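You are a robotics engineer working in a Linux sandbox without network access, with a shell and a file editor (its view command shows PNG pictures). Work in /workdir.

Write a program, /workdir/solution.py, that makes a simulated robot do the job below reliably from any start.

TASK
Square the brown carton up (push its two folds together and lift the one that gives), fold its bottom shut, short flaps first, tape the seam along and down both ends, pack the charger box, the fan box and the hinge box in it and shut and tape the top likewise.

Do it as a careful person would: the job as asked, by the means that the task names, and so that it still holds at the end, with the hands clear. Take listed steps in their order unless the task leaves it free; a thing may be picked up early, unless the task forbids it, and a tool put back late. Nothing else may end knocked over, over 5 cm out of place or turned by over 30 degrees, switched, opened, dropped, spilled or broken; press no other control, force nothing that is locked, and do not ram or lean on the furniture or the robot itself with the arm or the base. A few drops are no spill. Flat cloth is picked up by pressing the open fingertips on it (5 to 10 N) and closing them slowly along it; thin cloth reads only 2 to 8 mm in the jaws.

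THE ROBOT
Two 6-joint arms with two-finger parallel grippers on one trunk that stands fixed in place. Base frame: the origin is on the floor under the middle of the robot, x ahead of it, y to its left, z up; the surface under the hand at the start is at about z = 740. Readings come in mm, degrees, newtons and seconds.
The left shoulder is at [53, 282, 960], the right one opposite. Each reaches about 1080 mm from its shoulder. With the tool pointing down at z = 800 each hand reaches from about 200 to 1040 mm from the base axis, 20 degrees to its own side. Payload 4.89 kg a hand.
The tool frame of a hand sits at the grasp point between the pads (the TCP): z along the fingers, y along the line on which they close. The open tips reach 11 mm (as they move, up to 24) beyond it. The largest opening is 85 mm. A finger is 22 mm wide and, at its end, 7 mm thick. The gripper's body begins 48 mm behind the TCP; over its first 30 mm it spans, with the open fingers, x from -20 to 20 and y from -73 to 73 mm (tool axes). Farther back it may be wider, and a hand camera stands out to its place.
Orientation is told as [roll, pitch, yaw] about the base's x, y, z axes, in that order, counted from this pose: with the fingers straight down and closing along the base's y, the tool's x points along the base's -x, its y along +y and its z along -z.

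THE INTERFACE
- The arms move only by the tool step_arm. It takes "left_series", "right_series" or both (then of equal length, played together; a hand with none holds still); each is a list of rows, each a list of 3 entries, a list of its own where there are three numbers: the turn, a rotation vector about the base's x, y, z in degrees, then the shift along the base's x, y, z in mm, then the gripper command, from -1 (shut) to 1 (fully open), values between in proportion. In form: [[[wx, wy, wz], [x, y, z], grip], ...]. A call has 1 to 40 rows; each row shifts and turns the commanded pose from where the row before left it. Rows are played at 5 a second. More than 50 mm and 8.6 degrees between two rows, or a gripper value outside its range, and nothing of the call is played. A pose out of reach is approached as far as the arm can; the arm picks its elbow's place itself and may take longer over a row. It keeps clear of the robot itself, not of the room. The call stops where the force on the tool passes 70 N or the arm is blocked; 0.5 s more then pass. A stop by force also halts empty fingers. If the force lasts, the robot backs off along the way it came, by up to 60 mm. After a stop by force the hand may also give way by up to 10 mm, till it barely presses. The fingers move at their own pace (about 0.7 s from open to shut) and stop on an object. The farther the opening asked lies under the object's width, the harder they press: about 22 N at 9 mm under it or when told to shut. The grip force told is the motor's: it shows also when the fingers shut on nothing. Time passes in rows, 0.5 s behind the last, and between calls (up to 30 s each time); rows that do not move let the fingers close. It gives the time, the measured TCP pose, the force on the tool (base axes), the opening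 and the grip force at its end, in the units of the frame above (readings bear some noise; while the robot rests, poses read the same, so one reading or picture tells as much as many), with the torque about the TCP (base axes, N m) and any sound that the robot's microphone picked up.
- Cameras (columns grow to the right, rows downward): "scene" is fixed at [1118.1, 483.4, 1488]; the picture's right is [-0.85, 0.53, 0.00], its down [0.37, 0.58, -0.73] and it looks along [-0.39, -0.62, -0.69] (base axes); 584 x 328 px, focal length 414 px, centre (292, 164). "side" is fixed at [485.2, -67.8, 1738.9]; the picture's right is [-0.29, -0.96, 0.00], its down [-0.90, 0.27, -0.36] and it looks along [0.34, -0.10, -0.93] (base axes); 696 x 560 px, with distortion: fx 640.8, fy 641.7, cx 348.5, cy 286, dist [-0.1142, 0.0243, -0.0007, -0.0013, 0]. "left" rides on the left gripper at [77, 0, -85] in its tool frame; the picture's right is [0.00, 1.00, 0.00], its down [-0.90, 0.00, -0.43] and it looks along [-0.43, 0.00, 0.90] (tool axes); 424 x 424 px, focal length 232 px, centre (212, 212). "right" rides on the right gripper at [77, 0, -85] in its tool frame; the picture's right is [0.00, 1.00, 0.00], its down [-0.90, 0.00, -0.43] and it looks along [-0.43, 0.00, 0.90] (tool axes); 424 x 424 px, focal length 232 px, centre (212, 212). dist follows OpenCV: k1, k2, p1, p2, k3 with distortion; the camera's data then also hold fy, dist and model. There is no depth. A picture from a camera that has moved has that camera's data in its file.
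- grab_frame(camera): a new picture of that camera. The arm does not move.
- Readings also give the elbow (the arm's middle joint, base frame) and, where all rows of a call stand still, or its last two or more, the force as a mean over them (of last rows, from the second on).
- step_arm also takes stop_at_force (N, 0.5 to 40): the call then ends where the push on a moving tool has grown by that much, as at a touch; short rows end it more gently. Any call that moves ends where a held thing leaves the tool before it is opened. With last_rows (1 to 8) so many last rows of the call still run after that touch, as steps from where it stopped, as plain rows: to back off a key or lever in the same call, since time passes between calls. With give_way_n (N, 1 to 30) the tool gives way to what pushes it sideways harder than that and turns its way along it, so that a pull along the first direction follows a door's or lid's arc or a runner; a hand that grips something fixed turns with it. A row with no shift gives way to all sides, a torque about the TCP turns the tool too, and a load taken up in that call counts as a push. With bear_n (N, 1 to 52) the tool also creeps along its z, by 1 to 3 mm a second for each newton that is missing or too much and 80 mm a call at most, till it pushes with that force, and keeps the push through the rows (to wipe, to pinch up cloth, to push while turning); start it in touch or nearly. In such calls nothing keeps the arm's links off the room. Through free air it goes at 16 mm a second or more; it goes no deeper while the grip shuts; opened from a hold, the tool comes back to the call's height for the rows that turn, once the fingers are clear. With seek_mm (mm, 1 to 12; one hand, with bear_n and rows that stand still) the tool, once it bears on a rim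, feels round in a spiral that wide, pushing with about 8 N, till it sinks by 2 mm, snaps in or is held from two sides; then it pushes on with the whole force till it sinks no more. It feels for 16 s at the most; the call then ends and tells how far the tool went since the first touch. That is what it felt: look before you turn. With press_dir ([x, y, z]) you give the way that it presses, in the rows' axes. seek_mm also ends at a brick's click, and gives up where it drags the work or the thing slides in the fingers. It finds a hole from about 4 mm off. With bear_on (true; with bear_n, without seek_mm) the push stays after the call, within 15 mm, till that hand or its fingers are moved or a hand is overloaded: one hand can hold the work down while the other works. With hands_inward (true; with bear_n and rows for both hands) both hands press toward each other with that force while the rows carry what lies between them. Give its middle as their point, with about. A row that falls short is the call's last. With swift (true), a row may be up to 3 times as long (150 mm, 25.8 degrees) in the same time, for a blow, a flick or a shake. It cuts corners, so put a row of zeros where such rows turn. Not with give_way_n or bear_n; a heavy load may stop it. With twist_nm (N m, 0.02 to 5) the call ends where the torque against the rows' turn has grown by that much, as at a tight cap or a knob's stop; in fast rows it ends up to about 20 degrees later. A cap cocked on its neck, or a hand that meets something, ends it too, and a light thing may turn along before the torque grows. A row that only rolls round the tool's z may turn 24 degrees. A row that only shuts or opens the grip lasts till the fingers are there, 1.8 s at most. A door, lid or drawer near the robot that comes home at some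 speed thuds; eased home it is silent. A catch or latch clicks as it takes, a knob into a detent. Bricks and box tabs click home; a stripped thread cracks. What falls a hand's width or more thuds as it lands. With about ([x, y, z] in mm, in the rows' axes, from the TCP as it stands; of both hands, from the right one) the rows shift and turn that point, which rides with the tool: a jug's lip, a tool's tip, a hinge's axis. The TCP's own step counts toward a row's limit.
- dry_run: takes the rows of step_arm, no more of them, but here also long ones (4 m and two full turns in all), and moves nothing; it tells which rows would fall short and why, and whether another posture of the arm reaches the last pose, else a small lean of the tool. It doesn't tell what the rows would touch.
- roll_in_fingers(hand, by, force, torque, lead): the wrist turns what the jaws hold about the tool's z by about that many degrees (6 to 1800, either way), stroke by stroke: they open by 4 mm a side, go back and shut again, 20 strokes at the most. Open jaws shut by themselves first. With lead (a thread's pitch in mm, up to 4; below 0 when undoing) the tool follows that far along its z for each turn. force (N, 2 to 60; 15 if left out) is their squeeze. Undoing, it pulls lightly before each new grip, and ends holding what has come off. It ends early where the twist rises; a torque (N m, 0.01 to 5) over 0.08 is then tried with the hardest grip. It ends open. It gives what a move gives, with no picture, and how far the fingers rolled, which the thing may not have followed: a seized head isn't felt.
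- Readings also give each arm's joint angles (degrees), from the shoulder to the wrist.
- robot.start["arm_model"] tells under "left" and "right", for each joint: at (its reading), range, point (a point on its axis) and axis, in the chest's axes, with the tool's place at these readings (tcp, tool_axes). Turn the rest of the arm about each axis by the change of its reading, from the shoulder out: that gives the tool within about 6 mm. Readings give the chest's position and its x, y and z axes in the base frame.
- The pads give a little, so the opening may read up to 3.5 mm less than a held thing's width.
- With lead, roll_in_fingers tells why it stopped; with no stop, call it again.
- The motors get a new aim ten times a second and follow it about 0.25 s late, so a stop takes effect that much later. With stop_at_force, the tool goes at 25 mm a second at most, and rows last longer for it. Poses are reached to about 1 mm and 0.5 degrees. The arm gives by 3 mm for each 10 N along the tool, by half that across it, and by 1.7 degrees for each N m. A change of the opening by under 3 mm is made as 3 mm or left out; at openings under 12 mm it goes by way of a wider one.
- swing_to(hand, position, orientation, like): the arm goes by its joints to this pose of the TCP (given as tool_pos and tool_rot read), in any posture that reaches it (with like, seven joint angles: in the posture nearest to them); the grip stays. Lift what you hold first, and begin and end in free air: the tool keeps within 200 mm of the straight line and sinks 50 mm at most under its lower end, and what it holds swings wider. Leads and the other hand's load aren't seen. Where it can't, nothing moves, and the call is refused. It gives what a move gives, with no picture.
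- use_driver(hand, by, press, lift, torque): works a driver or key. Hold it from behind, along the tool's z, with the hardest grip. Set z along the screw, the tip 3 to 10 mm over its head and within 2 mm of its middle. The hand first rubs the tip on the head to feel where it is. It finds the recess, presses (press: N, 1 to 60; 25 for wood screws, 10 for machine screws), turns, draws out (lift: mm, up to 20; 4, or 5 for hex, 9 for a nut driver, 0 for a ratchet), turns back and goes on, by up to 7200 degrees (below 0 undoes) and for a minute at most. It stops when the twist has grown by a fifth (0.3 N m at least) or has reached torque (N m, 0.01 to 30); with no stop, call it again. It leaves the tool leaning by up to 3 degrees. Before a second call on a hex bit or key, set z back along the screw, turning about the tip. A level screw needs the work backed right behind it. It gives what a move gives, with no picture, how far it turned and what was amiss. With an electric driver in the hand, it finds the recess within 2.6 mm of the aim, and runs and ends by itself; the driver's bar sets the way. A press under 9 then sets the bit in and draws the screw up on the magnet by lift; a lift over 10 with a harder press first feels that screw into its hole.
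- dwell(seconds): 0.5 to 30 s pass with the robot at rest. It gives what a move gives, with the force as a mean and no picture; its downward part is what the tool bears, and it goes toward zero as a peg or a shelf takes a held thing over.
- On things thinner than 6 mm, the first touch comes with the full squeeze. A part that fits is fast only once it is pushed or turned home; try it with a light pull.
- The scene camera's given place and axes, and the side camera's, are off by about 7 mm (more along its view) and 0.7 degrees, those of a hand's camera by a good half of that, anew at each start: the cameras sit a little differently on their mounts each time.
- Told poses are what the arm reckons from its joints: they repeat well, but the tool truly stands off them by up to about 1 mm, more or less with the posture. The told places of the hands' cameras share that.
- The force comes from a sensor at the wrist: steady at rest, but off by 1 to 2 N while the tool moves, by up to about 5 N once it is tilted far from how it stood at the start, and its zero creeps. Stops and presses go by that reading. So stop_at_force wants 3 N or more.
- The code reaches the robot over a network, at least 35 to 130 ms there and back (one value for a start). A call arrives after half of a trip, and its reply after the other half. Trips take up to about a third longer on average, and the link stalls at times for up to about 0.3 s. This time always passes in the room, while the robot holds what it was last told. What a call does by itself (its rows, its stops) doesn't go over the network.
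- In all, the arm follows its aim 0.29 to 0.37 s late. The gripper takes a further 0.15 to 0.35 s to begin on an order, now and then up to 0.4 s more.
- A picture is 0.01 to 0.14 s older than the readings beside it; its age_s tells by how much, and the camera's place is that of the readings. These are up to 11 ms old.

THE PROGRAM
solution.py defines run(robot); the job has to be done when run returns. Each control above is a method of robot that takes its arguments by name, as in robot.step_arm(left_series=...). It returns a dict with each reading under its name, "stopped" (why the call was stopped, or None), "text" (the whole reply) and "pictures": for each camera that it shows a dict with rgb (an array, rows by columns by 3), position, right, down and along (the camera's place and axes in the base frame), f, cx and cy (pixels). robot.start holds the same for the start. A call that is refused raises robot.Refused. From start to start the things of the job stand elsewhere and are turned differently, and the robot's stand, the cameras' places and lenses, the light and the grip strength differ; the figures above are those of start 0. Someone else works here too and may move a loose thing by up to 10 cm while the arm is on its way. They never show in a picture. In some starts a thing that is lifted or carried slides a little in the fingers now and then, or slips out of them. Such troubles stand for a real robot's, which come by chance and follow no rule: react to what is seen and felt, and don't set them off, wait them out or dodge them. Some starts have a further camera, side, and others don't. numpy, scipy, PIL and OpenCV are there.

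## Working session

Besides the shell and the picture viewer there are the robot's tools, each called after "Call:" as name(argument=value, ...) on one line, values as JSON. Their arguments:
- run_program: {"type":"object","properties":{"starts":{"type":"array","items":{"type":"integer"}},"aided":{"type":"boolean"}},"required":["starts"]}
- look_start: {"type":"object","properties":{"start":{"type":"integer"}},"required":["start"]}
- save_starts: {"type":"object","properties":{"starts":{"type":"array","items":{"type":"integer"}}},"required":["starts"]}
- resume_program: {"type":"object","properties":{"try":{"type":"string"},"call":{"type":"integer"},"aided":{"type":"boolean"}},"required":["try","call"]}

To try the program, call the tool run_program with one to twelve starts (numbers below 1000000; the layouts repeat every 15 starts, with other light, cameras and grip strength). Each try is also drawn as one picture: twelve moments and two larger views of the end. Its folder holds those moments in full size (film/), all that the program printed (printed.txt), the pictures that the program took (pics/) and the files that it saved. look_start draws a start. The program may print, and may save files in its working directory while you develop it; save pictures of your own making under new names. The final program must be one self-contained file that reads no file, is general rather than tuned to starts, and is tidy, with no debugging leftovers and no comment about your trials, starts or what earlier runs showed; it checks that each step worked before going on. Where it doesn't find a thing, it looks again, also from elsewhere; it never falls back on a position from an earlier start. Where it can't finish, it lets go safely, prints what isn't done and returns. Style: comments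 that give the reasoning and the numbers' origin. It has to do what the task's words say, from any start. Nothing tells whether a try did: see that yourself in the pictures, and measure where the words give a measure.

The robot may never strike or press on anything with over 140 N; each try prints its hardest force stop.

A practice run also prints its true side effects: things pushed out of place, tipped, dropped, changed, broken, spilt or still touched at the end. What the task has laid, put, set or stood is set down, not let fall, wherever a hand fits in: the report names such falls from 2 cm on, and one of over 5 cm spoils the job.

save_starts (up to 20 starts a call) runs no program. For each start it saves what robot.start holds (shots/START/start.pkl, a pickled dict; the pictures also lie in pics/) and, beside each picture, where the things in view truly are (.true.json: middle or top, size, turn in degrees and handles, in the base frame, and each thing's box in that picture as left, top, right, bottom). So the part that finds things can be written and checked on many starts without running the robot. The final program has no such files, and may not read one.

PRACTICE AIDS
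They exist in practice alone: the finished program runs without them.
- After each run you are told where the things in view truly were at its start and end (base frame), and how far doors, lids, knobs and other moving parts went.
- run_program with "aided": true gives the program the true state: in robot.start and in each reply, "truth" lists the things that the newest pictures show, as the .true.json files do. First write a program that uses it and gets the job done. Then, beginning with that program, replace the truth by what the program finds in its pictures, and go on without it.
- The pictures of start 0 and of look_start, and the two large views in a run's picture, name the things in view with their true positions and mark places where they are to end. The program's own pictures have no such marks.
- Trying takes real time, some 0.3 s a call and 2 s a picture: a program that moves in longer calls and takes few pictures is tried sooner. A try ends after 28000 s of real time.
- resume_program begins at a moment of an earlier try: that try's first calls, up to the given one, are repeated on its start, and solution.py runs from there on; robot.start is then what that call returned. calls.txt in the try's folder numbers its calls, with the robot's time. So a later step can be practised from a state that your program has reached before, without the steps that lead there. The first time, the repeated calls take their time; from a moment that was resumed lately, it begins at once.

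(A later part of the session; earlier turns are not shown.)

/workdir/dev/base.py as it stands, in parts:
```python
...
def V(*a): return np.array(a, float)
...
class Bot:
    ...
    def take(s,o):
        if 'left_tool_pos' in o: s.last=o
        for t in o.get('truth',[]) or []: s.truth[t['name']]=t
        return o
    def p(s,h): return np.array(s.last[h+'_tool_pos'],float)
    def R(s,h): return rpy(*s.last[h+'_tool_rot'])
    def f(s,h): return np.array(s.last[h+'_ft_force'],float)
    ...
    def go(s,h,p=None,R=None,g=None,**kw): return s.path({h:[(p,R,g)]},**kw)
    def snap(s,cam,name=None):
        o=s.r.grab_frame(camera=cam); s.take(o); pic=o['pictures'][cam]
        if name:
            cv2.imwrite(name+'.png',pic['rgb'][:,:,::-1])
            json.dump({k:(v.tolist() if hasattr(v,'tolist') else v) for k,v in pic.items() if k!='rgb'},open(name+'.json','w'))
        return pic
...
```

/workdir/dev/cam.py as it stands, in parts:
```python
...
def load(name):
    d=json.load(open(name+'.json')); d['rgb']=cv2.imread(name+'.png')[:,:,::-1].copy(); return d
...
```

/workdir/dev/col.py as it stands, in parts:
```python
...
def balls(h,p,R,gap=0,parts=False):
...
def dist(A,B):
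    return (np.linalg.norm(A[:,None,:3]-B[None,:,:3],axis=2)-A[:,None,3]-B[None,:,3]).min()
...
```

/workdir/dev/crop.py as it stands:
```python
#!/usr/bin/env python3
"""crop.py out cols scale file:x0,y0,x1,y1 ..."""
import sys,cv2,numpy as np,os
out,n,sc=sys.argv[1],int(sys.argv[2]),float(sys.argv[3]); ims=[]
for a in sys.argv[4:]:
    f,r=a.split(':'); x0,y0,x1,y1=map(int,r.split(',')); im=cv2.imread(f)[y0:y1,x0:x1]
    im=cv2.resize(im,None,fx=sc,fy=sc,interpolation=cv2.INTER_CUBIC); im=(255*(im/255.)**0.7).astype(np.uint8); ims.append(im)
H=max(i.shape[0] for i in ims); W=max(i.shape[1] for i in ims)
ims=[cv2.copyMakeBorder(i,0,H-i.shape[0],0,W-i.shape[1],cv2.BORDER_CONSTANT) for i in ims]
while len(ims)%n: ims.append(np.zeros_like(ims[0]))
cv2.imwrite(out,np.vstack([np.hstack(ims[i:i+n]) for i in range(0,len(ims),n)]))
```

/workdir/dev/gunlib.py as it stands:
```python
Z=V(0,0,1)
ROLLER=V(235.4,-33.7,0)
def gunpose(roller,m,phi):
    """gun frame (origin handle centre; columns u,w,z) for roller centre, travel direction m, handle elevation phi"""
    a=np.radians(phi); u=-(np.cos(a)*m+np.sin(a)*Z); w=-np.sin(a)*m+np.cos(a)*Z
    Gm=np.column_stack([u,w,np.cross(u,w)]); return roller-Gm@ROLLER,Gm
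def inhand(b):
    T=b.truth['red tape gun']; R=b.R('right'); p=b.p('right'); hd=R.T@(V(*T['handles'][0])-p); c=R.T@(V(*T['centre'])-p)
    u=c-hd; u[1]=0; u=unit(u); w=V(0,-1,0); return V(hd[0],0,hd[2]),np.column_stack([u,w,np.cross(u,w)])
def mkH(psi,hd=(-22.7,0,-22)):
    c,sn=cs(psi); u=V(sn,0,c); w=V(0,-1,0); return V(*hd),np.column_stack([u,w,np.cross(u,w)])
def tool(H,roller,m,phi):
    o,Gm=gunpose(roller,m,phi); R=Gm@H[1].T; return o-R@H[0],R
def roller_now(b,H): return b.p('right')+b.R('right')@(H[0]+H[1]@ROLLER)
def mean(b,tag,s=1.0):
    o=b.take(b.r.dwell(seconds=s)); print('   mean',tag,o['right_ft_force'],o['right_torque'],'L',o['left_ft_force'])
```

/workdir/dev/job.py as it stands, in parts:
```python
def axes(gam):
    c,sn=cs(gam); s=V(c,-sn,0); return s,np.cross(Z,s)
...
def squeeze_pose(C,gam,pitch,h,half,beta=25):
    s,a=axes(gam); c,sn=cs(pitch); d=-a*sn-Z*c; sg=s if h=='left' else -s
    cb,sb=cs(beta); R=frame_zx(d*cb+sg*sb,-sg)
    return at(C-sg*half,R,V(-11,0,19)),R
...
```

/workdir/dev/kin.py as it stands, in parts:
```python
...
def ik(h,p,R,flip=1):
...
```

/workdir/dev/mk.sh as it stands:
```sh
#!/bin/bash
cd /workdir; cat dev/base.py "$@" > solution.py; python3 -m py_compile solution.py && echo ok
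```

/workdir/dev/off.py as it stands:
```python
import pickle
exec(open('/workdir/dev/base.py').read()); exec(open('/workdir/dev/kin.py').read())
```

```bash
cd /workdir && cat >> dev/col.py <<'E'
def room(A):
    """clearance of balls to table, the things on its left part, leaflet and side wall"""
    x,y,z,r=A.T
    def box(lo,hi): return np.linalg.norm(np.maximum(0,np.maximum(V(*lo)-A[:,:3],A[:,:3]-V(*hi))),axis=1)-r
    return dict(table=box((590,-800,0),(1300,900,740)).min(),things=min(box((620,-80,0),(1100,900,778)).min(),box((600,80,0),(830,900,800)).min()),gun=box((600,-700,0),(1050,-480,800)).min(),
        leaf=max((970+(z-740)*.45-x-r*1.1).min(),box((970,-500,0),(1300,0,1060)).min()),wall=(y-r+760).min())
E
cat > tmp/k.py <<'E'
exec(open('/workdir/dev/off.py').read()); exec(open('/workdir/dev/gunlib.py').read()); exec(open('/workdir/dev/job.py').read()); exec(open('/workdir/dev/col.py').read())
import sys
def ev(C,gam,pitch,beta):
    B={}; m={}
    for h in('left','right'):
        p,R=squeeze_pose(C,gam,pitch,h,113,beta); q=ik(h,p,R)
        if q is None: return h[0].upper()+'---'
        if not 18<q[4]<162 : return h[0].upper()+'-sg'
        if q[2]<25: return h[0].upper()+'-ex'
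        B[h]=balls(h,p,R,60)
        for k,v in room(B[h]).items(): m[h[0]+k[:2]]=v
    m['arm']=dist(B['left'],B['right']); k=min(m,key=m.get)
    return '  ok' if m[k]>25 else f"{k}{max(-9,int(m[k]/10))}"
P=range(-90,91,15)
for z in (818,867):
  for beta in (25,40,55):
    print('z',z,'beta',beta); print('   ',*[f'{p:6d}' for p in P])
    for gam in (90,75,60,45,30):
        print(gam,'',*[f'{ev(V(775,-235,z),gam,p,beta):>6}' for p in P])
E
time python3 tmp/k.py
```

```text
z 818 beta 25
       -90    -75    -60    -45    -30    -15      0     15     30     45     60     75     90
90   lta-4  lth-4   lth0   lth2     ok     ok     ok     ok   L---   L---   L---   L---   L---
75   rta-4  rgu-2   lth1     ok     ok     ok     ok     ok   R-ex   L-ex   L---   L---   L---
60    R-sg   R-sg   rgu2     ok     ok     ok     ok     ok   R---   R---   R---   R---   L---
45    R-sg   R---     ok     ok     ok     ok     ok   R---   R---   R---   R---   L-sg   L-sg
30    L---   L-sg     ok   R---     ok     ok   R---   R---   R---   R---   R---   R---   L-sg
z 818 beta 40
       -90    -75    -60    -45    -30    -15      0     15     30     45     60     75     90
90   lta-4  lth-4  lth-2   rgu1   rgu1   rgu1   rgu2   rgu1   rgu1   L---   L---   L---   L---
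75    R-sg   R-sg  lth-1   rgu1   rgu1   rgu1   rgu2   rgu1   R-ex   R---   R---   L---   L---
60    R-sg   R-sg   R---   rgu1   rgu2     ok     ok   R---   R---   R---   R---   L-sg   L-sg
45    R-sg   rgu0     ok   R---     ok     ok   R---   R---   R---   R---   R---   L-sg   L-sg
30    R---   R---   R-ex   R-ex   R---   R---   R---   R---   R---   R---   R---   R---   R---
z 818 beta 55
       -90    -75    -60    -45    -30    -15      0     15     30     45     60     75     90
90    R-sg   R-sg   R-sg  lth-2  rgu-1  rgu-1  rgu-1  rgu-1  rgu-1  rgu-1   L---   L---   L---
75    R-sg   R-sg   R---  lth-1  rgu-1  rgu-1  rgu-1  rgu-1   R-ex   R---   L-sg   L-sg   L-sg
60    R-sg  lta-1   lth0   lth0   rgu0   rgu0   R-ex   R---   R---   R---   R---   L-sg   L-sg
45    R---   R---   R-ex   R---   R---   R---   R---   R---   R---   R---   R---   R---   R---
30    R---   R---   R---   R---   R---   R---   R---   R---   R---   R---   R---   R---   R---
z 867 beta 25
       -90    -75    -60    -45    -30    -15      0     15     30     45     60     75     90
90   lth-4  lth-1     ok     ok     ok     ok     ok     ok   L---   L---   L---   L---   L---
75   rgu-4   rgu0     ok     ok     ok     ok     ok     ok   R-ex   L-ex   L---   L---   L---
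60    R-sg   R-sg     ok     ok     ok     ok     ok   R-ex   R---   R---   R---   R---   L---
45    R-sg   R---     ok     ok     ok     ok     ok   R---   R---   R---   R---   L-sg   L-sg
30    L---   L-sg     ok   R---     ok   R-ex   R---   R---   R---   R---   R---   R---   L-sg
z 867 beta 40
       -90    -75    -60    -45    -30    -15      0     15     30     45     60     75     90
90   lth-4  lth-2   lth2     ok     ok     ok     ok     ok     ok   L---   L---   L---   L---
75    R-sg   R-sg     ok     ok     ok     ok     ok     ok   R-ex   R---   R---   L---   L---
60    R-sg   R-sg   R---     ok     ok     ok     ok   R---   R---   R---   R---   L-sg   L-sg
45    R-sg   rwa1     ok   R---     ok   R-ex   R---   R---   R---   R---   R---   L-sg   L-sg
30    R---   R---   R---   R---   R---   R---   R---   R---   R---   R---   R---   R---   R---
z 867 beta 55
       -90    -75    -60    -45    -30    -15      0     15     30     45     60     75     90
90    R-sg   R-sg   R-sg   lth2     ok     ok     ok     ok     ok   rwa1   L---   L---   L---
75    R-sg   R-sg   R---     ok     ok     ok     ok     ok   R-ex   R---   L-sg   L-sg   L-sg
60    R-sg   lth0   rwa1   rwa2     ok     ok   R-ex   R---   R---   R---   R---   L-sg   L-sg
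45    R---   R---   R---   R---   R---   R---   R---   R---   R---   R---   R---   R---   R---
30    R---   R---   R---   R---   R---   R---   R---   R---   R---   R---   R---   R---   R---
real	0m1.459s
user	0m1.548s
sys	0m0.061s
```

```bash
cd /workdir && cat > tmp/k.py <<'E'
exec(open('/workdir/dev/off.py').read()); exec(open('/workdir/dev/gunlib.py').read()); exec(open('/workdir/dev/job.py').read()); exec(open('/workdir/dev/col.py').read())
import sys
def ev(C,gam,pitch,beta,mar=12):
    B={}; m={}
    for h in('left','right'):
        p,R=squeeze_pose(C,gam,pitch,h,113,beta); q=ik(h,p,R)
        if q is None or q[2]<18: return h[0].upper()+'--'
        if not 15<q[4]<165 : return h[0].upper()+'sg'
        B[h]=balls(h,p,R,40)
        for k,v in room(B[h]).items(): m[h[0]+k[:2]]=v
    m['arm']=dist(B['left'],B['right']); k=min(m,key=m.get)
    return None if m[k]>mar else k
def rng(C,gam,beta):
    lo=hi=-25
    while (a:=ev(C,gam,lo-2,beta)) is None: lo-=2
    while (b:=ev(C,gam,hi+2,beta)) is None: hi+=2
    return f'{lo:4d}{a} {hi:3d}{b}'
for beta in (20,):
 for z in (793,818,867):
  for x,y in ((720,-235),(750,-200),(750,-235),(750,-270),(780,-235)):
    print('b',beta,'z',z,x,y,*[f'| {g}:'+rng(V(x,y,z),g,beta) for g in (100,90,80,70,60,45)])
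E
time python3 tmp/k.py
```

```text
b 20 z 793 720 -235 | 100: -35lth  21L-- | 90: -43lth  31L-- | 80: -51rgu  35lth | 70: -53rgu  35lth | 60: -53rgu  33R-- | 45: -67rgu  25R--
b 20 z 793 750 -200 | 100: -25lth -25lth | 90: -25lth -25lth | 80: -25lth -25lth | 70: -25lth -25lth | 60: -31lth -13lth | 45: -67rgu  -5lth
b 20 z 793 750 -235 | 100: -35lth  13L-- | 90: -43lth  25L-- | 80: -51rgu  35lth | 70: -53rgu  33R-- | 60: -53rgu  27R-- | 45: -67rgu  17R--
b 20 z 793 750 -270 | 100: -51lth   9L-- | 90: -51rgu  19L-- | 80: -51rgu  33L-- | 70: -51rgu  33R-- | 60: -51rgu  27R-- | 45: -51rgu  19R--
b 20 z 793 780 -235 | 100: -35lth   7L-- | 90: -43lth  17L-- | 80: -51rgu  29L-- | 70: -53rgu  25R-- | 60: -53rgu  19R-- | 45: -67rgu   9R--
b 20 z 818 720 -235 | 100: -59lth  19L-- | 90: -65lth  31L-- | 80: -73rgu  45L-- | 70: -73rgu  39R-- | 60: -69rgu  33R-- | 45: -73Rsg  25R--
b 20 z 818 750 -200 | 100: -45lth  17L-- | 90: -45lth  27L-- | 80: -45lth  39R-- | 70: -49lth  31R-- | 60: -65rgu  25R-- | 45: -71rgu  15R--
b 20 z 818 750 -235 | 100: -57lth  13L-- | 90: -59lth  23L-- | 80: -63lth  37L-- | 70: -67rgu  33R-- | 60: -65rgu  25R-- | 45: -73Rsg  17R--
b 20 z 818 750 -270 | 100: -57lth   9L-- | 90: -57lth  19L-- | 80: -67lth  33L-- | 70: -69rgu  33R-- | 60: -67rgu  25R-- | 45: -69R--  17R--
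b 20 z 818 780 -235 | 100: -57lth   7L-- | 90: -57lth  17L-- | 80: -59lth  29L-- | 70: -61rgu  25R-- | 60: -63rgu  19R-- | 45: -73Rsg   9R--
b 20 z 867 720 -235 | 100: -69lth  17L-- | 90: -75lth  29L-- | 80: -89lta  43L-- | 70: -81rgu  37R-- | 60: -77rgu  31R-- | 45: -73Rsg  23R--
b 20 z 867 750 -200 | 100: -69lth  15L-- | 90: -71lth  25L-- | 80: -75lth  37R-- | 70: -73rgu  29R-- | 60: -71rgu  23R-- | 45: -73Rsg  13R--
b 20 z 867 750 -235 | 100: -69lth  11L-- | 90: -69lth  21L-- | 80: -73lth  35L-- | 70: -75rgu  29R-- | 60: -73rgu  23R-- | 45: -73Rsg  13R--
b 20 z 867 750 -270 | 100: -69lth   7L-- | 90: -69lth  17L-- | 80: -83lth  29L-- | 70: -75rgu  29R-- | 60: -75rgu  23R-- | 45: -69R--  15R--
b 20 z 867 780 -235 | 100: -69lth   5L-- | 90: -69lth  15L-- | 80: -69lth  27L-- | 70: -69rgu  23R-- | 60: -71rgu  15R-- | 45: -73Rsg   5R--
real	0m11.621s
user	0m11.586s
sys	0m0.103s
```

```bash
cd /workdir
python3 - <<'E'
s=open('/workdir/dev/base.py').read()
s=s.replace("        if 'left_tool_pos' in o: s.last=o\n","        if 'left_tool_pos' in o: s.last=o\n        for l in o.get('text','').split('\\n'):\n            if l and not l.startswith(('t:','left_','right_','chest','stops so','left joints','right joints','stopped','truth')) and len(l)<200: print('   >>',l)\n")
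open('/workdir/dev/base.py','w').write(s)
E
cat > dev/m.py <<'E'
def run(robot):
    b=Bot(robot); b.grip['left']=1; b.grip['right']=-1
    H=mkH(43); C=V(732,-245,919.7); gam=75; s,a=axes(gam); m=-s
    P=lambda e,dz,phi:tool(H,C+s*e+Z*dz,m,phi)
    def rep(tag):
        o=b.take(b.r.dwell(seconds=0.6)); r=roller_now(b,H)-C; f=b.f('right')
        print(f"{tag}: roller s{r@s:.1f} a{r@a:.1f} z{r[2]:.1f} F s{f@s:.1f} a{f@a:.1f} z{f[2]:.1f} M",o['right_torque'])
    b.go('right',*P(105,13,85),step=4); rep('air')
    for i,(z,e) in enumerate(((9.5,80),(9,55),(8.3,30),(7.5,5))):
        b.go('right',*P(e+25,z,85)); rep(z); b.go('right',*P(e,z,85),step=5); rep(z); b.snap('scene',f't{i}')
    b.go('right',*P(5,40,85),step=5); b.snap('scene','t4')
    b.go('right',*P(5,60,85),step=5); b.snap('scene','t5')
    b.go('right',*P(5,80,85),step=5); b.snap('scene','t6')
    b.go('right',*P(5,110,85),step=5); b.snap('scene','t7')
    b.go('right',*P(200,110,85)); b.go('right',*P(200,0,105));  b.snap('right','r4'); b.snap('side','s4')
E
dev/mk.sh dev/kin.py dev/gunlib.py dev/job.py dev/m.py
```

```text
ok
```

Call:
resume_program(try="028_start0", call=149)

```text
start 0: the program ran to its end; ended at 329 s after 34 calls; force stops 0; side effects: carton back bottom is still touched; carton front bottom is still touched; tape gun is still touched; picture: runs/031_start0/film.png
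truly, at the start (base frame, mm): brown carton middle [795.0, -165.0, 742.0], turned -90.0 degrees; charger box middle [682.0, 46.0, 758.0], turned 109.0 degrees; brown carton inside top [750.0, -165.0, 818.0], turned -90.0 degrees; fan box middle [1026.0, 4.0, 752.0], turned 82.0 degrees; hinge box middle [956.0, 53.0, 753.0], turned -87.0 degrees; brown carton back bottom flap middle [706.0, -315.0, 751.0], turned to 0.0 degrees (shut 90.0, open 0.0); brown carton back wall middle [795.0, -315.0, 751.0], turned to 178.0 degrees (shut 90.0, open 0.0); brown carton front bottom flap middle [706.0, -165.0, 742.0], turned to 0.0 degrees (shut 90.0, open 0.0); green plug middle [836.0, 160.0, 746.0], turned 1.0 degrees; brown carton left bottom flap middle [710.0, -130.0, 748.0], turned to 0.0 degrees (shut 90.0, open 0.0); white plug middle [866.0, 184.0, 746.0], turned 1.0 degrees; brown carton back top flap middle [884.0, -315.0, 751.0], turned to 0.0 degrees (shut 90.0, open 0.0); brown carton left wall middle [795.0, -130.0, 748.0], turned to 2.0 degrees (shut 90.0, open 0.0); red plug middle [894.0, 152.0, 747.0], turned 179.0 degrees; yellow plug middle [926.0, 184.0, 746.0], turned 1.0 degrees; brown carton front top flap middle [884.0, -165.0, 742.0], turned to 0.0 degrees (shut 90.0, open 0.0)
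truly, at the end (base frame, mm): brown carton middle [658.0, -265.0, 866.0], turned -75.0 degrees; charger box middle [687.0, 38.0, 758.0], turned 111.0 degrees; brown carton inside top [732.0, -245.0, 911.0], turned -75.0 degrees; fan box middle [1026.0, 4.0, 752.0], turned 82.0 degrees; hinge box middle [956.0, 53.0, 753.0], turned -87.0 degrees; brown carton left bottom flap middle [713.0, -173.0, 913.0], turned to 90.0 degrees (shut 90.0, open 0.0); brown carton back bottom flap middle [769.0, -233.0, 917.0], turned to 90.3 degrees (shut 90.0, open 0.0); brown carton front bottom flap middle [695.0, -255.0, 917.0], turned to 90.3 degrees (shut 90.0, open 0.0); brown carton left wall middle [702.0, -136.0, 866.0], turned to 90.7 degrees (shut 90.0, open 0.0); red tape gun middle [805.0, -522.0, 1044.0], turned 108.0 degrees; brown carton back wall middle [805.0, -223.0, 866.0], turned to 89.3 degrees (shut 90.0, open 0.0); brown carton right bottom flap middle [751.0, -315.0, 913.0], turned to 90.0 degrees (shut 90.0, open 0.0); brown carton left top flap middle [702.0, -136.0, 782.0], turned to 0.2 degrees (shut 90.0, open 0.0); brown carton back top flap middle [805.0, -223.0, 778.0], turned to 0.9 degrees (shut 90.0, open 0.0); brown carton front top flap middle [658.0, -265.0, 778.0], turned to 0.6 degrees (shut 90.0, open 0.0); brown carton right wall middle [761.0, -352.0, 866.0], turned to 90.7 degrees (shut 90.0, open 0.0)
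truly, parts that move: brown carton back bottom flap turns from 90 (shut) to 0 (open) degrees: 0 at the start, 0 to 90.3 on the way, 90.3 at the end; brown carton back wall turns from 90 (shut) to 0 (open) degrees: 178 at the start, 89.3 to 178 on the way, 89.3 at the end; brown carton front bottom flap turns from 90 (shut) to 0 (open) degrees: 0 at the start, 0 to 90.3 on the way, 90.3 at the end; brown carton left bottom flap turns from 90 (shut) to 0 (open) degrees: 0 at the start, 0 to 90 on the way, 90 at the end; brown carton back top flap turns from 90 (shut) to 0 (open) degrees: 0 at the start, 0 to 0.9 on the way, 0.9 at the end; brown carton left wall turns from 90 (shut) to 0 (open) degrees: 2 at the start, 2 to 90.7 on the way, 90.7 at the end; brown carton front top flap turns from 90 (shut) to 0 (open) degrees: 0 at the start, 0 to 0.6 on the way, 0.6 at the end; brown carton right bottom flap turns from 90 (shut) to 0 (open) degrees: 90 at the start, 90 to 90 on the way, 90 at the end
air: roller s103.9 a-0.9 z13.8 F s0.6 a-2.3 z-3.0 M [0.29, -0.12, 0.14]
9.5: roller s103.9 a-0.9 z10.5 F s1.2 a-1.4 z-3.1 M [0.31, 0.0, 0.19]
9.5: roller s79.6 a-0.8 z10.6 F s0.5 a-1.2 z-2.7 M [0.23, 0.02, 0.11]
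   >> taken
9: roller s79.4 a-0.6 z10.4 F s0.9 a-1.1 z-0.5 M [0.23, 0.01, 0.13]
9: roller s54.6 a-0.8 z10.0 F s0.9 a-1.7 z0.7 M [0.23, -0.02, 0.13]
   >> taken
8.3: roller s54.6 a-0.9 z10.0 F s1.2 a-1.6 z0.7 M [0.25, -0.02, 0.16]
8.3: roller s29.4 a-0.8 z10.3 F s0.7 a-2.0 z0.0 M [0.25, -0.1, 0.12]
   >> taken
   >> heard: snap, rip
7.5: roller s29.2 a-1.0 z10.2 F s1.6 a-1.6 z3.1 M [0.32, -0.17, 0.18]
   >> heard: rip
7.5: roller s5.2 a-1.3 z10.2 F s1.8 a-1.8 z4.9 M [0.24, -0.01, 0.16]
   >> taken
   >> taken
   >> taken
   >> taken
   >> heard: snap
   >> taken
   >> taken
   >> taken
```

```bash
cd /workdir && d=runs/031_start0; python3 dev/crop.py tmp/a.png 5 2.2 $(for i in 0 1 2 3 4 5 6 7; do echo $d/t$i.png:190,10,350,170; done) $d/r4.png:250,0,410,160 $d/s4.png:370,200,530,360
```

```text
(no output)
```

View /workdir/tmp/a.png

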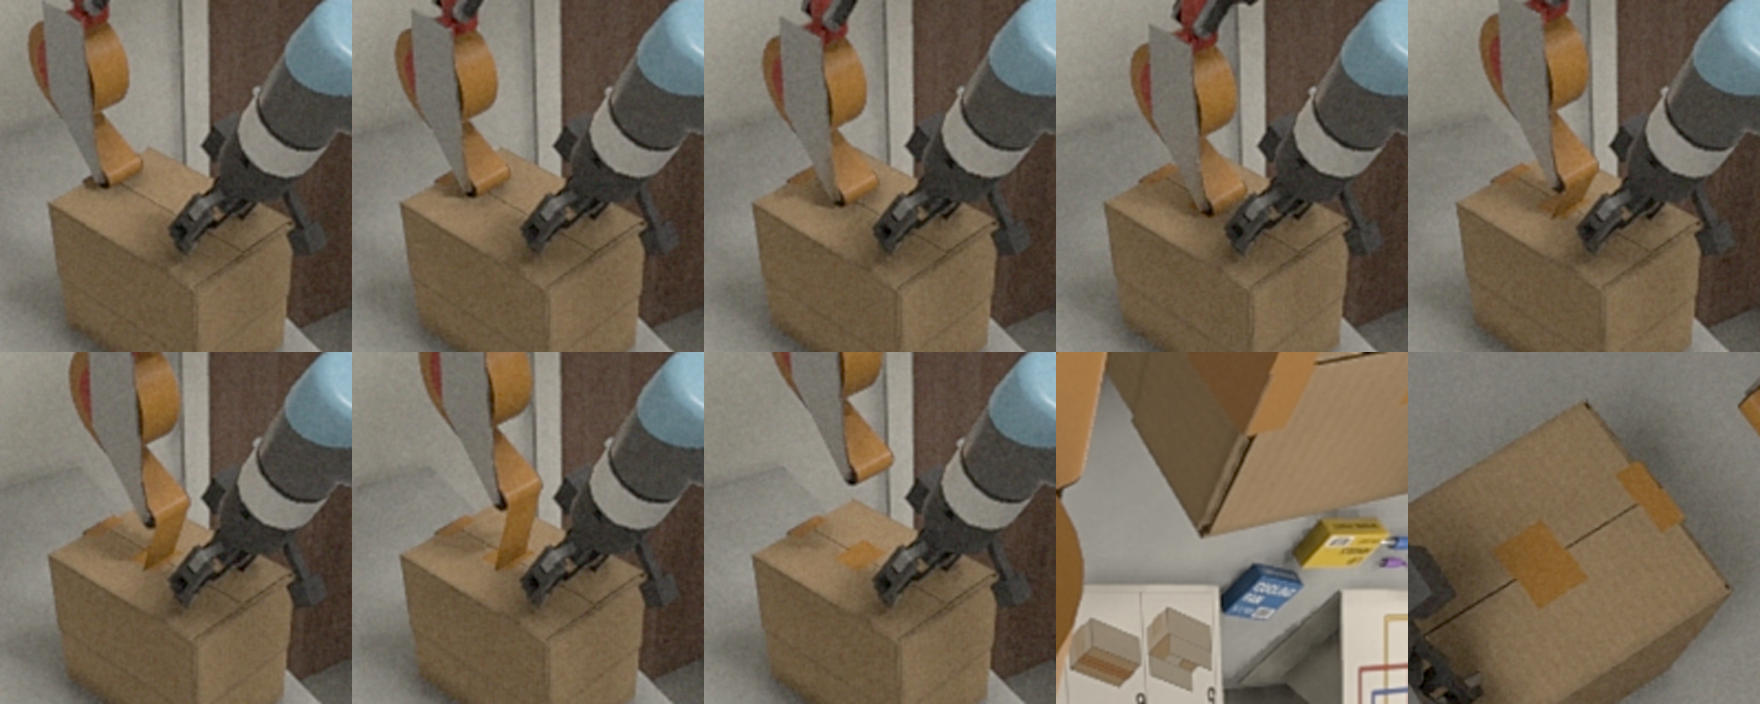

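```bash
cd /workdir
python3 - <<'E'
import pickle,json,glob,numpy as np
np.set_printoptions(precision=0,suppress=True,linewidth=200)
for i in range(15):
    d=pickle.load(open(f'/workdir/shots/{i}/start.pkl','rb'))
    if i==0: print(list(d.keys())); print({k:(v if k!='rgb' else v.shape) for k,v in d['pictures']['right'].items()}); print(d['arm_model']['right'])
    T={}
    for f in glob.glob(f'/workdir/shots/{i}/pics/*.true.json'):
        for t in json.load(open(f)): T[t['name']]=t
    c=T['brown carton']
    print(i,d['chest position'],np.array(d['left_tool_pos']),np.array(d['right_tool_pos']),d['right_tool_rot'],list(d['pictures']),round(d['pictures']['right']['f']),round(d['pictures']['left']['f']),c['foot_top_z'],c['size'],[T[n]['size'] for n in('charger box','fan box','hinge box') if n in T] if i%5==0 else '')
E
```

```text
['stopped', 'text', 't', 'left_tool_pos', 'left_tool_rot', 'left_ft_force', 'left_torque', 'left_finger_gap', 'left_grasp_force', 'left_joint angles', 'left_elbow', 'right_tool_pos', 'right_tool_rot', 'right_ft_force', 'right_torque', 'right_finger_gap', 'right_grasp_force', 'right_joint angles', 'right_elbow', 'chest position', 'chest axes', 'pictures', 'arm_model']
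{'position': array([ 584., -312., 1132.]), 'right': array([0., 1., 0.]), 'down': array([ 1., -0.,  0.]), 'along': array([ 0., -0., -1.]), 'f': 231.6, 'cx': 212.0, 'cy': 212.0, 'age_s': 0.033, 'rgb': (424, 424, 3)}
{'at': [-2.49, 15.28, 0.0, 86.54, 101.8, 90.01, -2.51], 'range': [[-170.0, 170.0], [-95.0, 112.0], [0.0, 0.0], [2.0, 164.0], [-66.0, 273.0], [-170.0, 170.0], [-175.0, 175.0]], 'point': [[60.0, -420.0, 0.0], [66.0, -282.1, 0.0], [66.0, -282.1, 0.0], [172.2, -417.9, 410.0], [555.5, -434.5, 329.7], [561.0, -307.7, 329.7], [660.9, -312.0, 229.6]], 'axis': [[0.0, 0.0, 1.0], [0.0434, 0.9991, 0.0], [0.0, 0.0, 0.0], [0.0434, 0.9991, 0.0], [-0.0434, -0.9991, 0.0], [-0.9991, 0.0434, 0.0004], [-0.0004, -0.0001, -1.0]], 'slides': [False, False, False, False, False, False, False], 'tcp': [660.8, -312.0, 87.6], 'tool_axes': [[-1.0, -0.0004, 0.0004], [-0.0004, 1.0, -0.0001], [-0.0004, -0.0001, -1.0]]}Traceback (most recent call last):
  File "<stdin>", line 8, in <module>
TypeError: string indices must be integers, not 'str'
```

```bash
cd /workdir && cat >> dev/off.py <<'E'
import glob
def truth_of(i):
    T={}
    for f in glob.glob(f'/workdir/shots/{i}/pics/*.true.json'):
        d=json.load(open(f)); L=d if isinstance(d,list) else next(v for v in d.values() if isinstance(v,list) and v and isinstance(v[0],dict))
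        for t in L: T[t['name']]=t
    return T
E
cat > tmp/k.py <<'E'
exec(open('/workdir/dev/off.py').read())
np.set_printoptions(precision=0)
for i in range(15):
    d=pickle.load(open(f'/workdir/shots/{i}/start.pkl','rb')); T=truth_of(i)
    c=T['brown carton']
    print(i,d['chest position'],np.array(d['left_tool_pos']),np.array(d['right_tool_pos']),d['right_tool_rot'],len(d['pictures']),round(d['pictures']['right']['f']),round(d['pictures']['left']['f']),c['foot_top_z'],c['size'],[T[n]['size'] for n in('charger box','fan box','hinge box') if n in T] if i%5==0 else '')
E
python3 tmp/k.py
```

```text
0 [0.0, -0.0, 959.9] [ 670.  256. 1038.] [ 661. -312. 1048.] [0.0, 0.0, 0.0] 4 232 232 [740.0, 743.0] [220.0, 101.0, 4.0] [[100.0, 55.0, 36.0], [80.0, 56.0, 24.0], [85.0, 42.0, 26.0]]
1 [-0.2, -0.0, 960.0] [ 558.   51. 1048.] [ 493. -388. 1024.] [-0.1, 0.0, 0.0] 4 232 232 [740.0, 743.0] [220.0, 101.0, 4.0] 
2 [0.0, -0.1, 960.1] [ 604.  165. 1030.] [ 503. -333.  998.] [-0.1, -0.1, 0.1] 4 232 232 [740.0, 743.0] [220.0, 101.0, 4.0] 
3 [-0.2, -0.0, 960.0] [ 523.  202. 1016.] [ 609. -336. 1036.] [-0.1, 0.1, -0.1] 4 232 232 [740.0, 743.0] [220.0, 101.0, 4.0] 
4 [0.1, 0.0, 959.9] [548. 118. 995.] [ 560. -267. 1072.] [0.0, -0.1, 0.0] 4 232 232 [740.0, 743.0] [220.0, 101.0, 4.0] 
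5 [-0.0, -0.1, 959.9] [ 667.  196. 1006.] [ 564. -322.  983.] [0.0, 0.0, 0.0] 4 232 232 [740.0, 743.0] [220.0, 101.0, 4.0] [[100.0, 55.0, 36.0], [80.0, 56.0, 24.0], [85.0, 42.0, 26.0]]
6 [0.2, -0.0, 960.0] [ 625.  213. 1007.] [ 593. -346.  995.] [0.0, 0.0, -0.1] 4 232 232 [740.0, 743.0] [220.0, 101.0, 4.0] 
7 [0.0, -0.1, 959.8] [ 651.  140. 1006.] [ 689. -367. 1063.] [-0.2, -0.2, 0.1] 4 232 232 [740.0, 743.0] [220.0, 101.0, 4.0] 
8 [0.1, 0.0, 960.0] [ 548.  120. 1046.] [ 697. -402. 1017.] [-0.1, 0.0, 0.0] 4 232 232 [740.0, 743.0] [220.0, 101.0, 4.0] 
9 [0.1, -0.0, 960.1] [ 520.  208. 1024.] [ 559. -335.  980.] [0.0, 0.0, 0.0] 4 232 232 [740.0, 743.0] [220.0, 101.0, 4.0] 
10 [0.2, -0.0, 960.0] [ 606.  166. 1041.] [ 595. -326.  996.] [0.0, 0.0, 0.0] 4 232 232 [740.0, 743.0] [220.0, 101.0, 4.0] [[100.0, 55.0, 36.0], [80.0, 56.0, 24.0], [85.0, 42.0, 26.0]]
11 [0.1, -0.1, 960.2] [ 551.  104. 1011.] [ 546. -342. 1078.] [-0.1, -0.1, 0.0] 4 232 232 [740.0, 743.0] [220.0, 101.0, 4.0] 
12 [-0.0, -0.0, 959.9] [652. 125. 981.] [ 623. -327. 1017.] [0.0, 0.0, 0.0] 4 232 232 [740.0, 743.0] [220.0, 101.0, 4.0] 
13 [-0.0, 0.1, 959.9] [538. 157. 995.] [ 532. -281.  979.] [0.0, 0.0, 0.0] 4 232 232 [740.0, 743.0] [220.0, 101.0, 4.0] 
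14 [-0.0, -0.1, 960.0] [ 556.   66. 1042.] [ 509. -370. 1028.] [0.0, 0.0, 0.0] 4 232 232 [740.0, 743.0] [220.0, 101.0, 4.0] 
```

```bash
cd /workdir
cat > tmp/k.py <<'E'
exec(open('/workdir/dev/off.py').read())
for i in range(15):
    T=truth_of(i); c=T['brown carton']
    print(i,c['centre'][:2],c['yaw'],*[f"| {n[0]} {T[n]['centre'][0]:.0f},{T[n]['centre'][1]:.0f} y{T[n]['yaw']%180:.0f} R{np.hypot(T[n]['centre'][0]-60,T[n]['centre'][1]+420):.0f} L{np.hypot(T[n]['centre'][0]-60,T[n]['centre'][1]-420):.0f}" for n in('charger box','fan box','hinge box') if n in T], [ (n,t['centre'][:2]) for n,t in T.items() if n=='green plug'])
E
python3 tmp/k.py; python3 dev/crop.py tmp/a.png 2 4 runs/028_start0/a4_side.png:520,130,690,320 shots/8/pics/000_scene.png:330,20,500,210
```

```text
0 [795.0, -165.0] -90.0 | c 682,46 y109 R777 L726 | f 1026,4 y82 R1055 L1052 | h 956,53 y93 R1013 L968 [('green plug', [836.0, 160.0])]
1 [761.0, -295.0] -61.0 | c 675,-76 y147 R705 L790 | f 847,-52 y57 R869 L918 | h 996,-64 y143 R1001 L1054 [('green plug', [836.0, 60.0])]
2 [795.0, -165.0] -90.0 | c 680,5 y173 R752 L746 | f 820,25 y0 R881 L857 | h 942,69 y162 R1008 L949 [('green plug', [836.0, 160.0])]
3 [808.0, -178.0] -115.0 | c 686,28 y22 R770 L739 | f 855,14 y146 R906 L893 | h 1001,53 y27 R1053 L1010 [('green plug', [836.0, 160.0])]
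4 [845.0, -165.0] -90.0 | c 725,-16 y10 R778 L795 | f 852,29 y67 R910 L883 | h 1011,12 y98 R1045 L1035 [('green plug', [886.0, 160.0])]
5 [845.0, -215.0] -90.0 | c 740,2 y54 R800 L798 | f 870,20 y148 R922 L903 | h 1015,-59 y2 R1021 L1068 [('green plug', [886.0, 110.0])]
6 [820.0, -227.0] -116.0 | c 820,-4 y86 R866 L870 | f 685,-36 y35 R734 L774 | h 938,-6 y77 R971 L976 [('green plug', [836.0, 160.0])]
7 [806.0, -189.0] -108.0 | c 704,26 y37 R783 L755 | f 889,37 y124 R947 L913 | h 1009,36 y106 R1053 L1024 [('green plug', [836.0, 160.0])]
8 [805.0, -181.0] -88.0 | c 729,41 y23 R812 L769 | f 862,31 y8 R920 L891 | h 1016,48 y146 R1064 L1026 []
9 [845.0, -165.0] -90.0 | c 689,61 y84 R792 L724 | f 776,18 y87 R839 L821 | h 957,44 y134 R1010 L973 []
10 [790.0, -234.0] -75.0 | c 712,-14 y89 R768 L783 | f 803,-52 y168 R829 L880 | h 951,-35 y127 R971 L1000 [('green plug', [886.0, 110.0])]
11 [809.0, -188.0] -88.0 | c 682,26 y126 R765 L736 | f 853,1 y25 R898 L897 | h 982,36 y132 R1029 L999 [('green plug', [836.0, 160.0])]
12 [815.0, -164.0] -87.0 | c 663,12 y98 R742 L728 | f 776,17 y101 R839 L822 | h 955,66 y8 R1018 L962 [('green plug', [836.0, 160.0])]
13 [813.0, -220.0] -89.0 | c 690,-13 y79 R750 L764 | f 831,-30 y29 R864 L893 | h 999,-40 y173 R1013 L1046 [('green plug', [836.0, 110.0])]
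14 [779.0, -266.0] -99.0 | c 711,-48 y106 R750 L802 | f 869,-68 y152 R882 L945 | h 961,25 y176 R1005 L984 [('green plug', [836.0, 110.0])]
```

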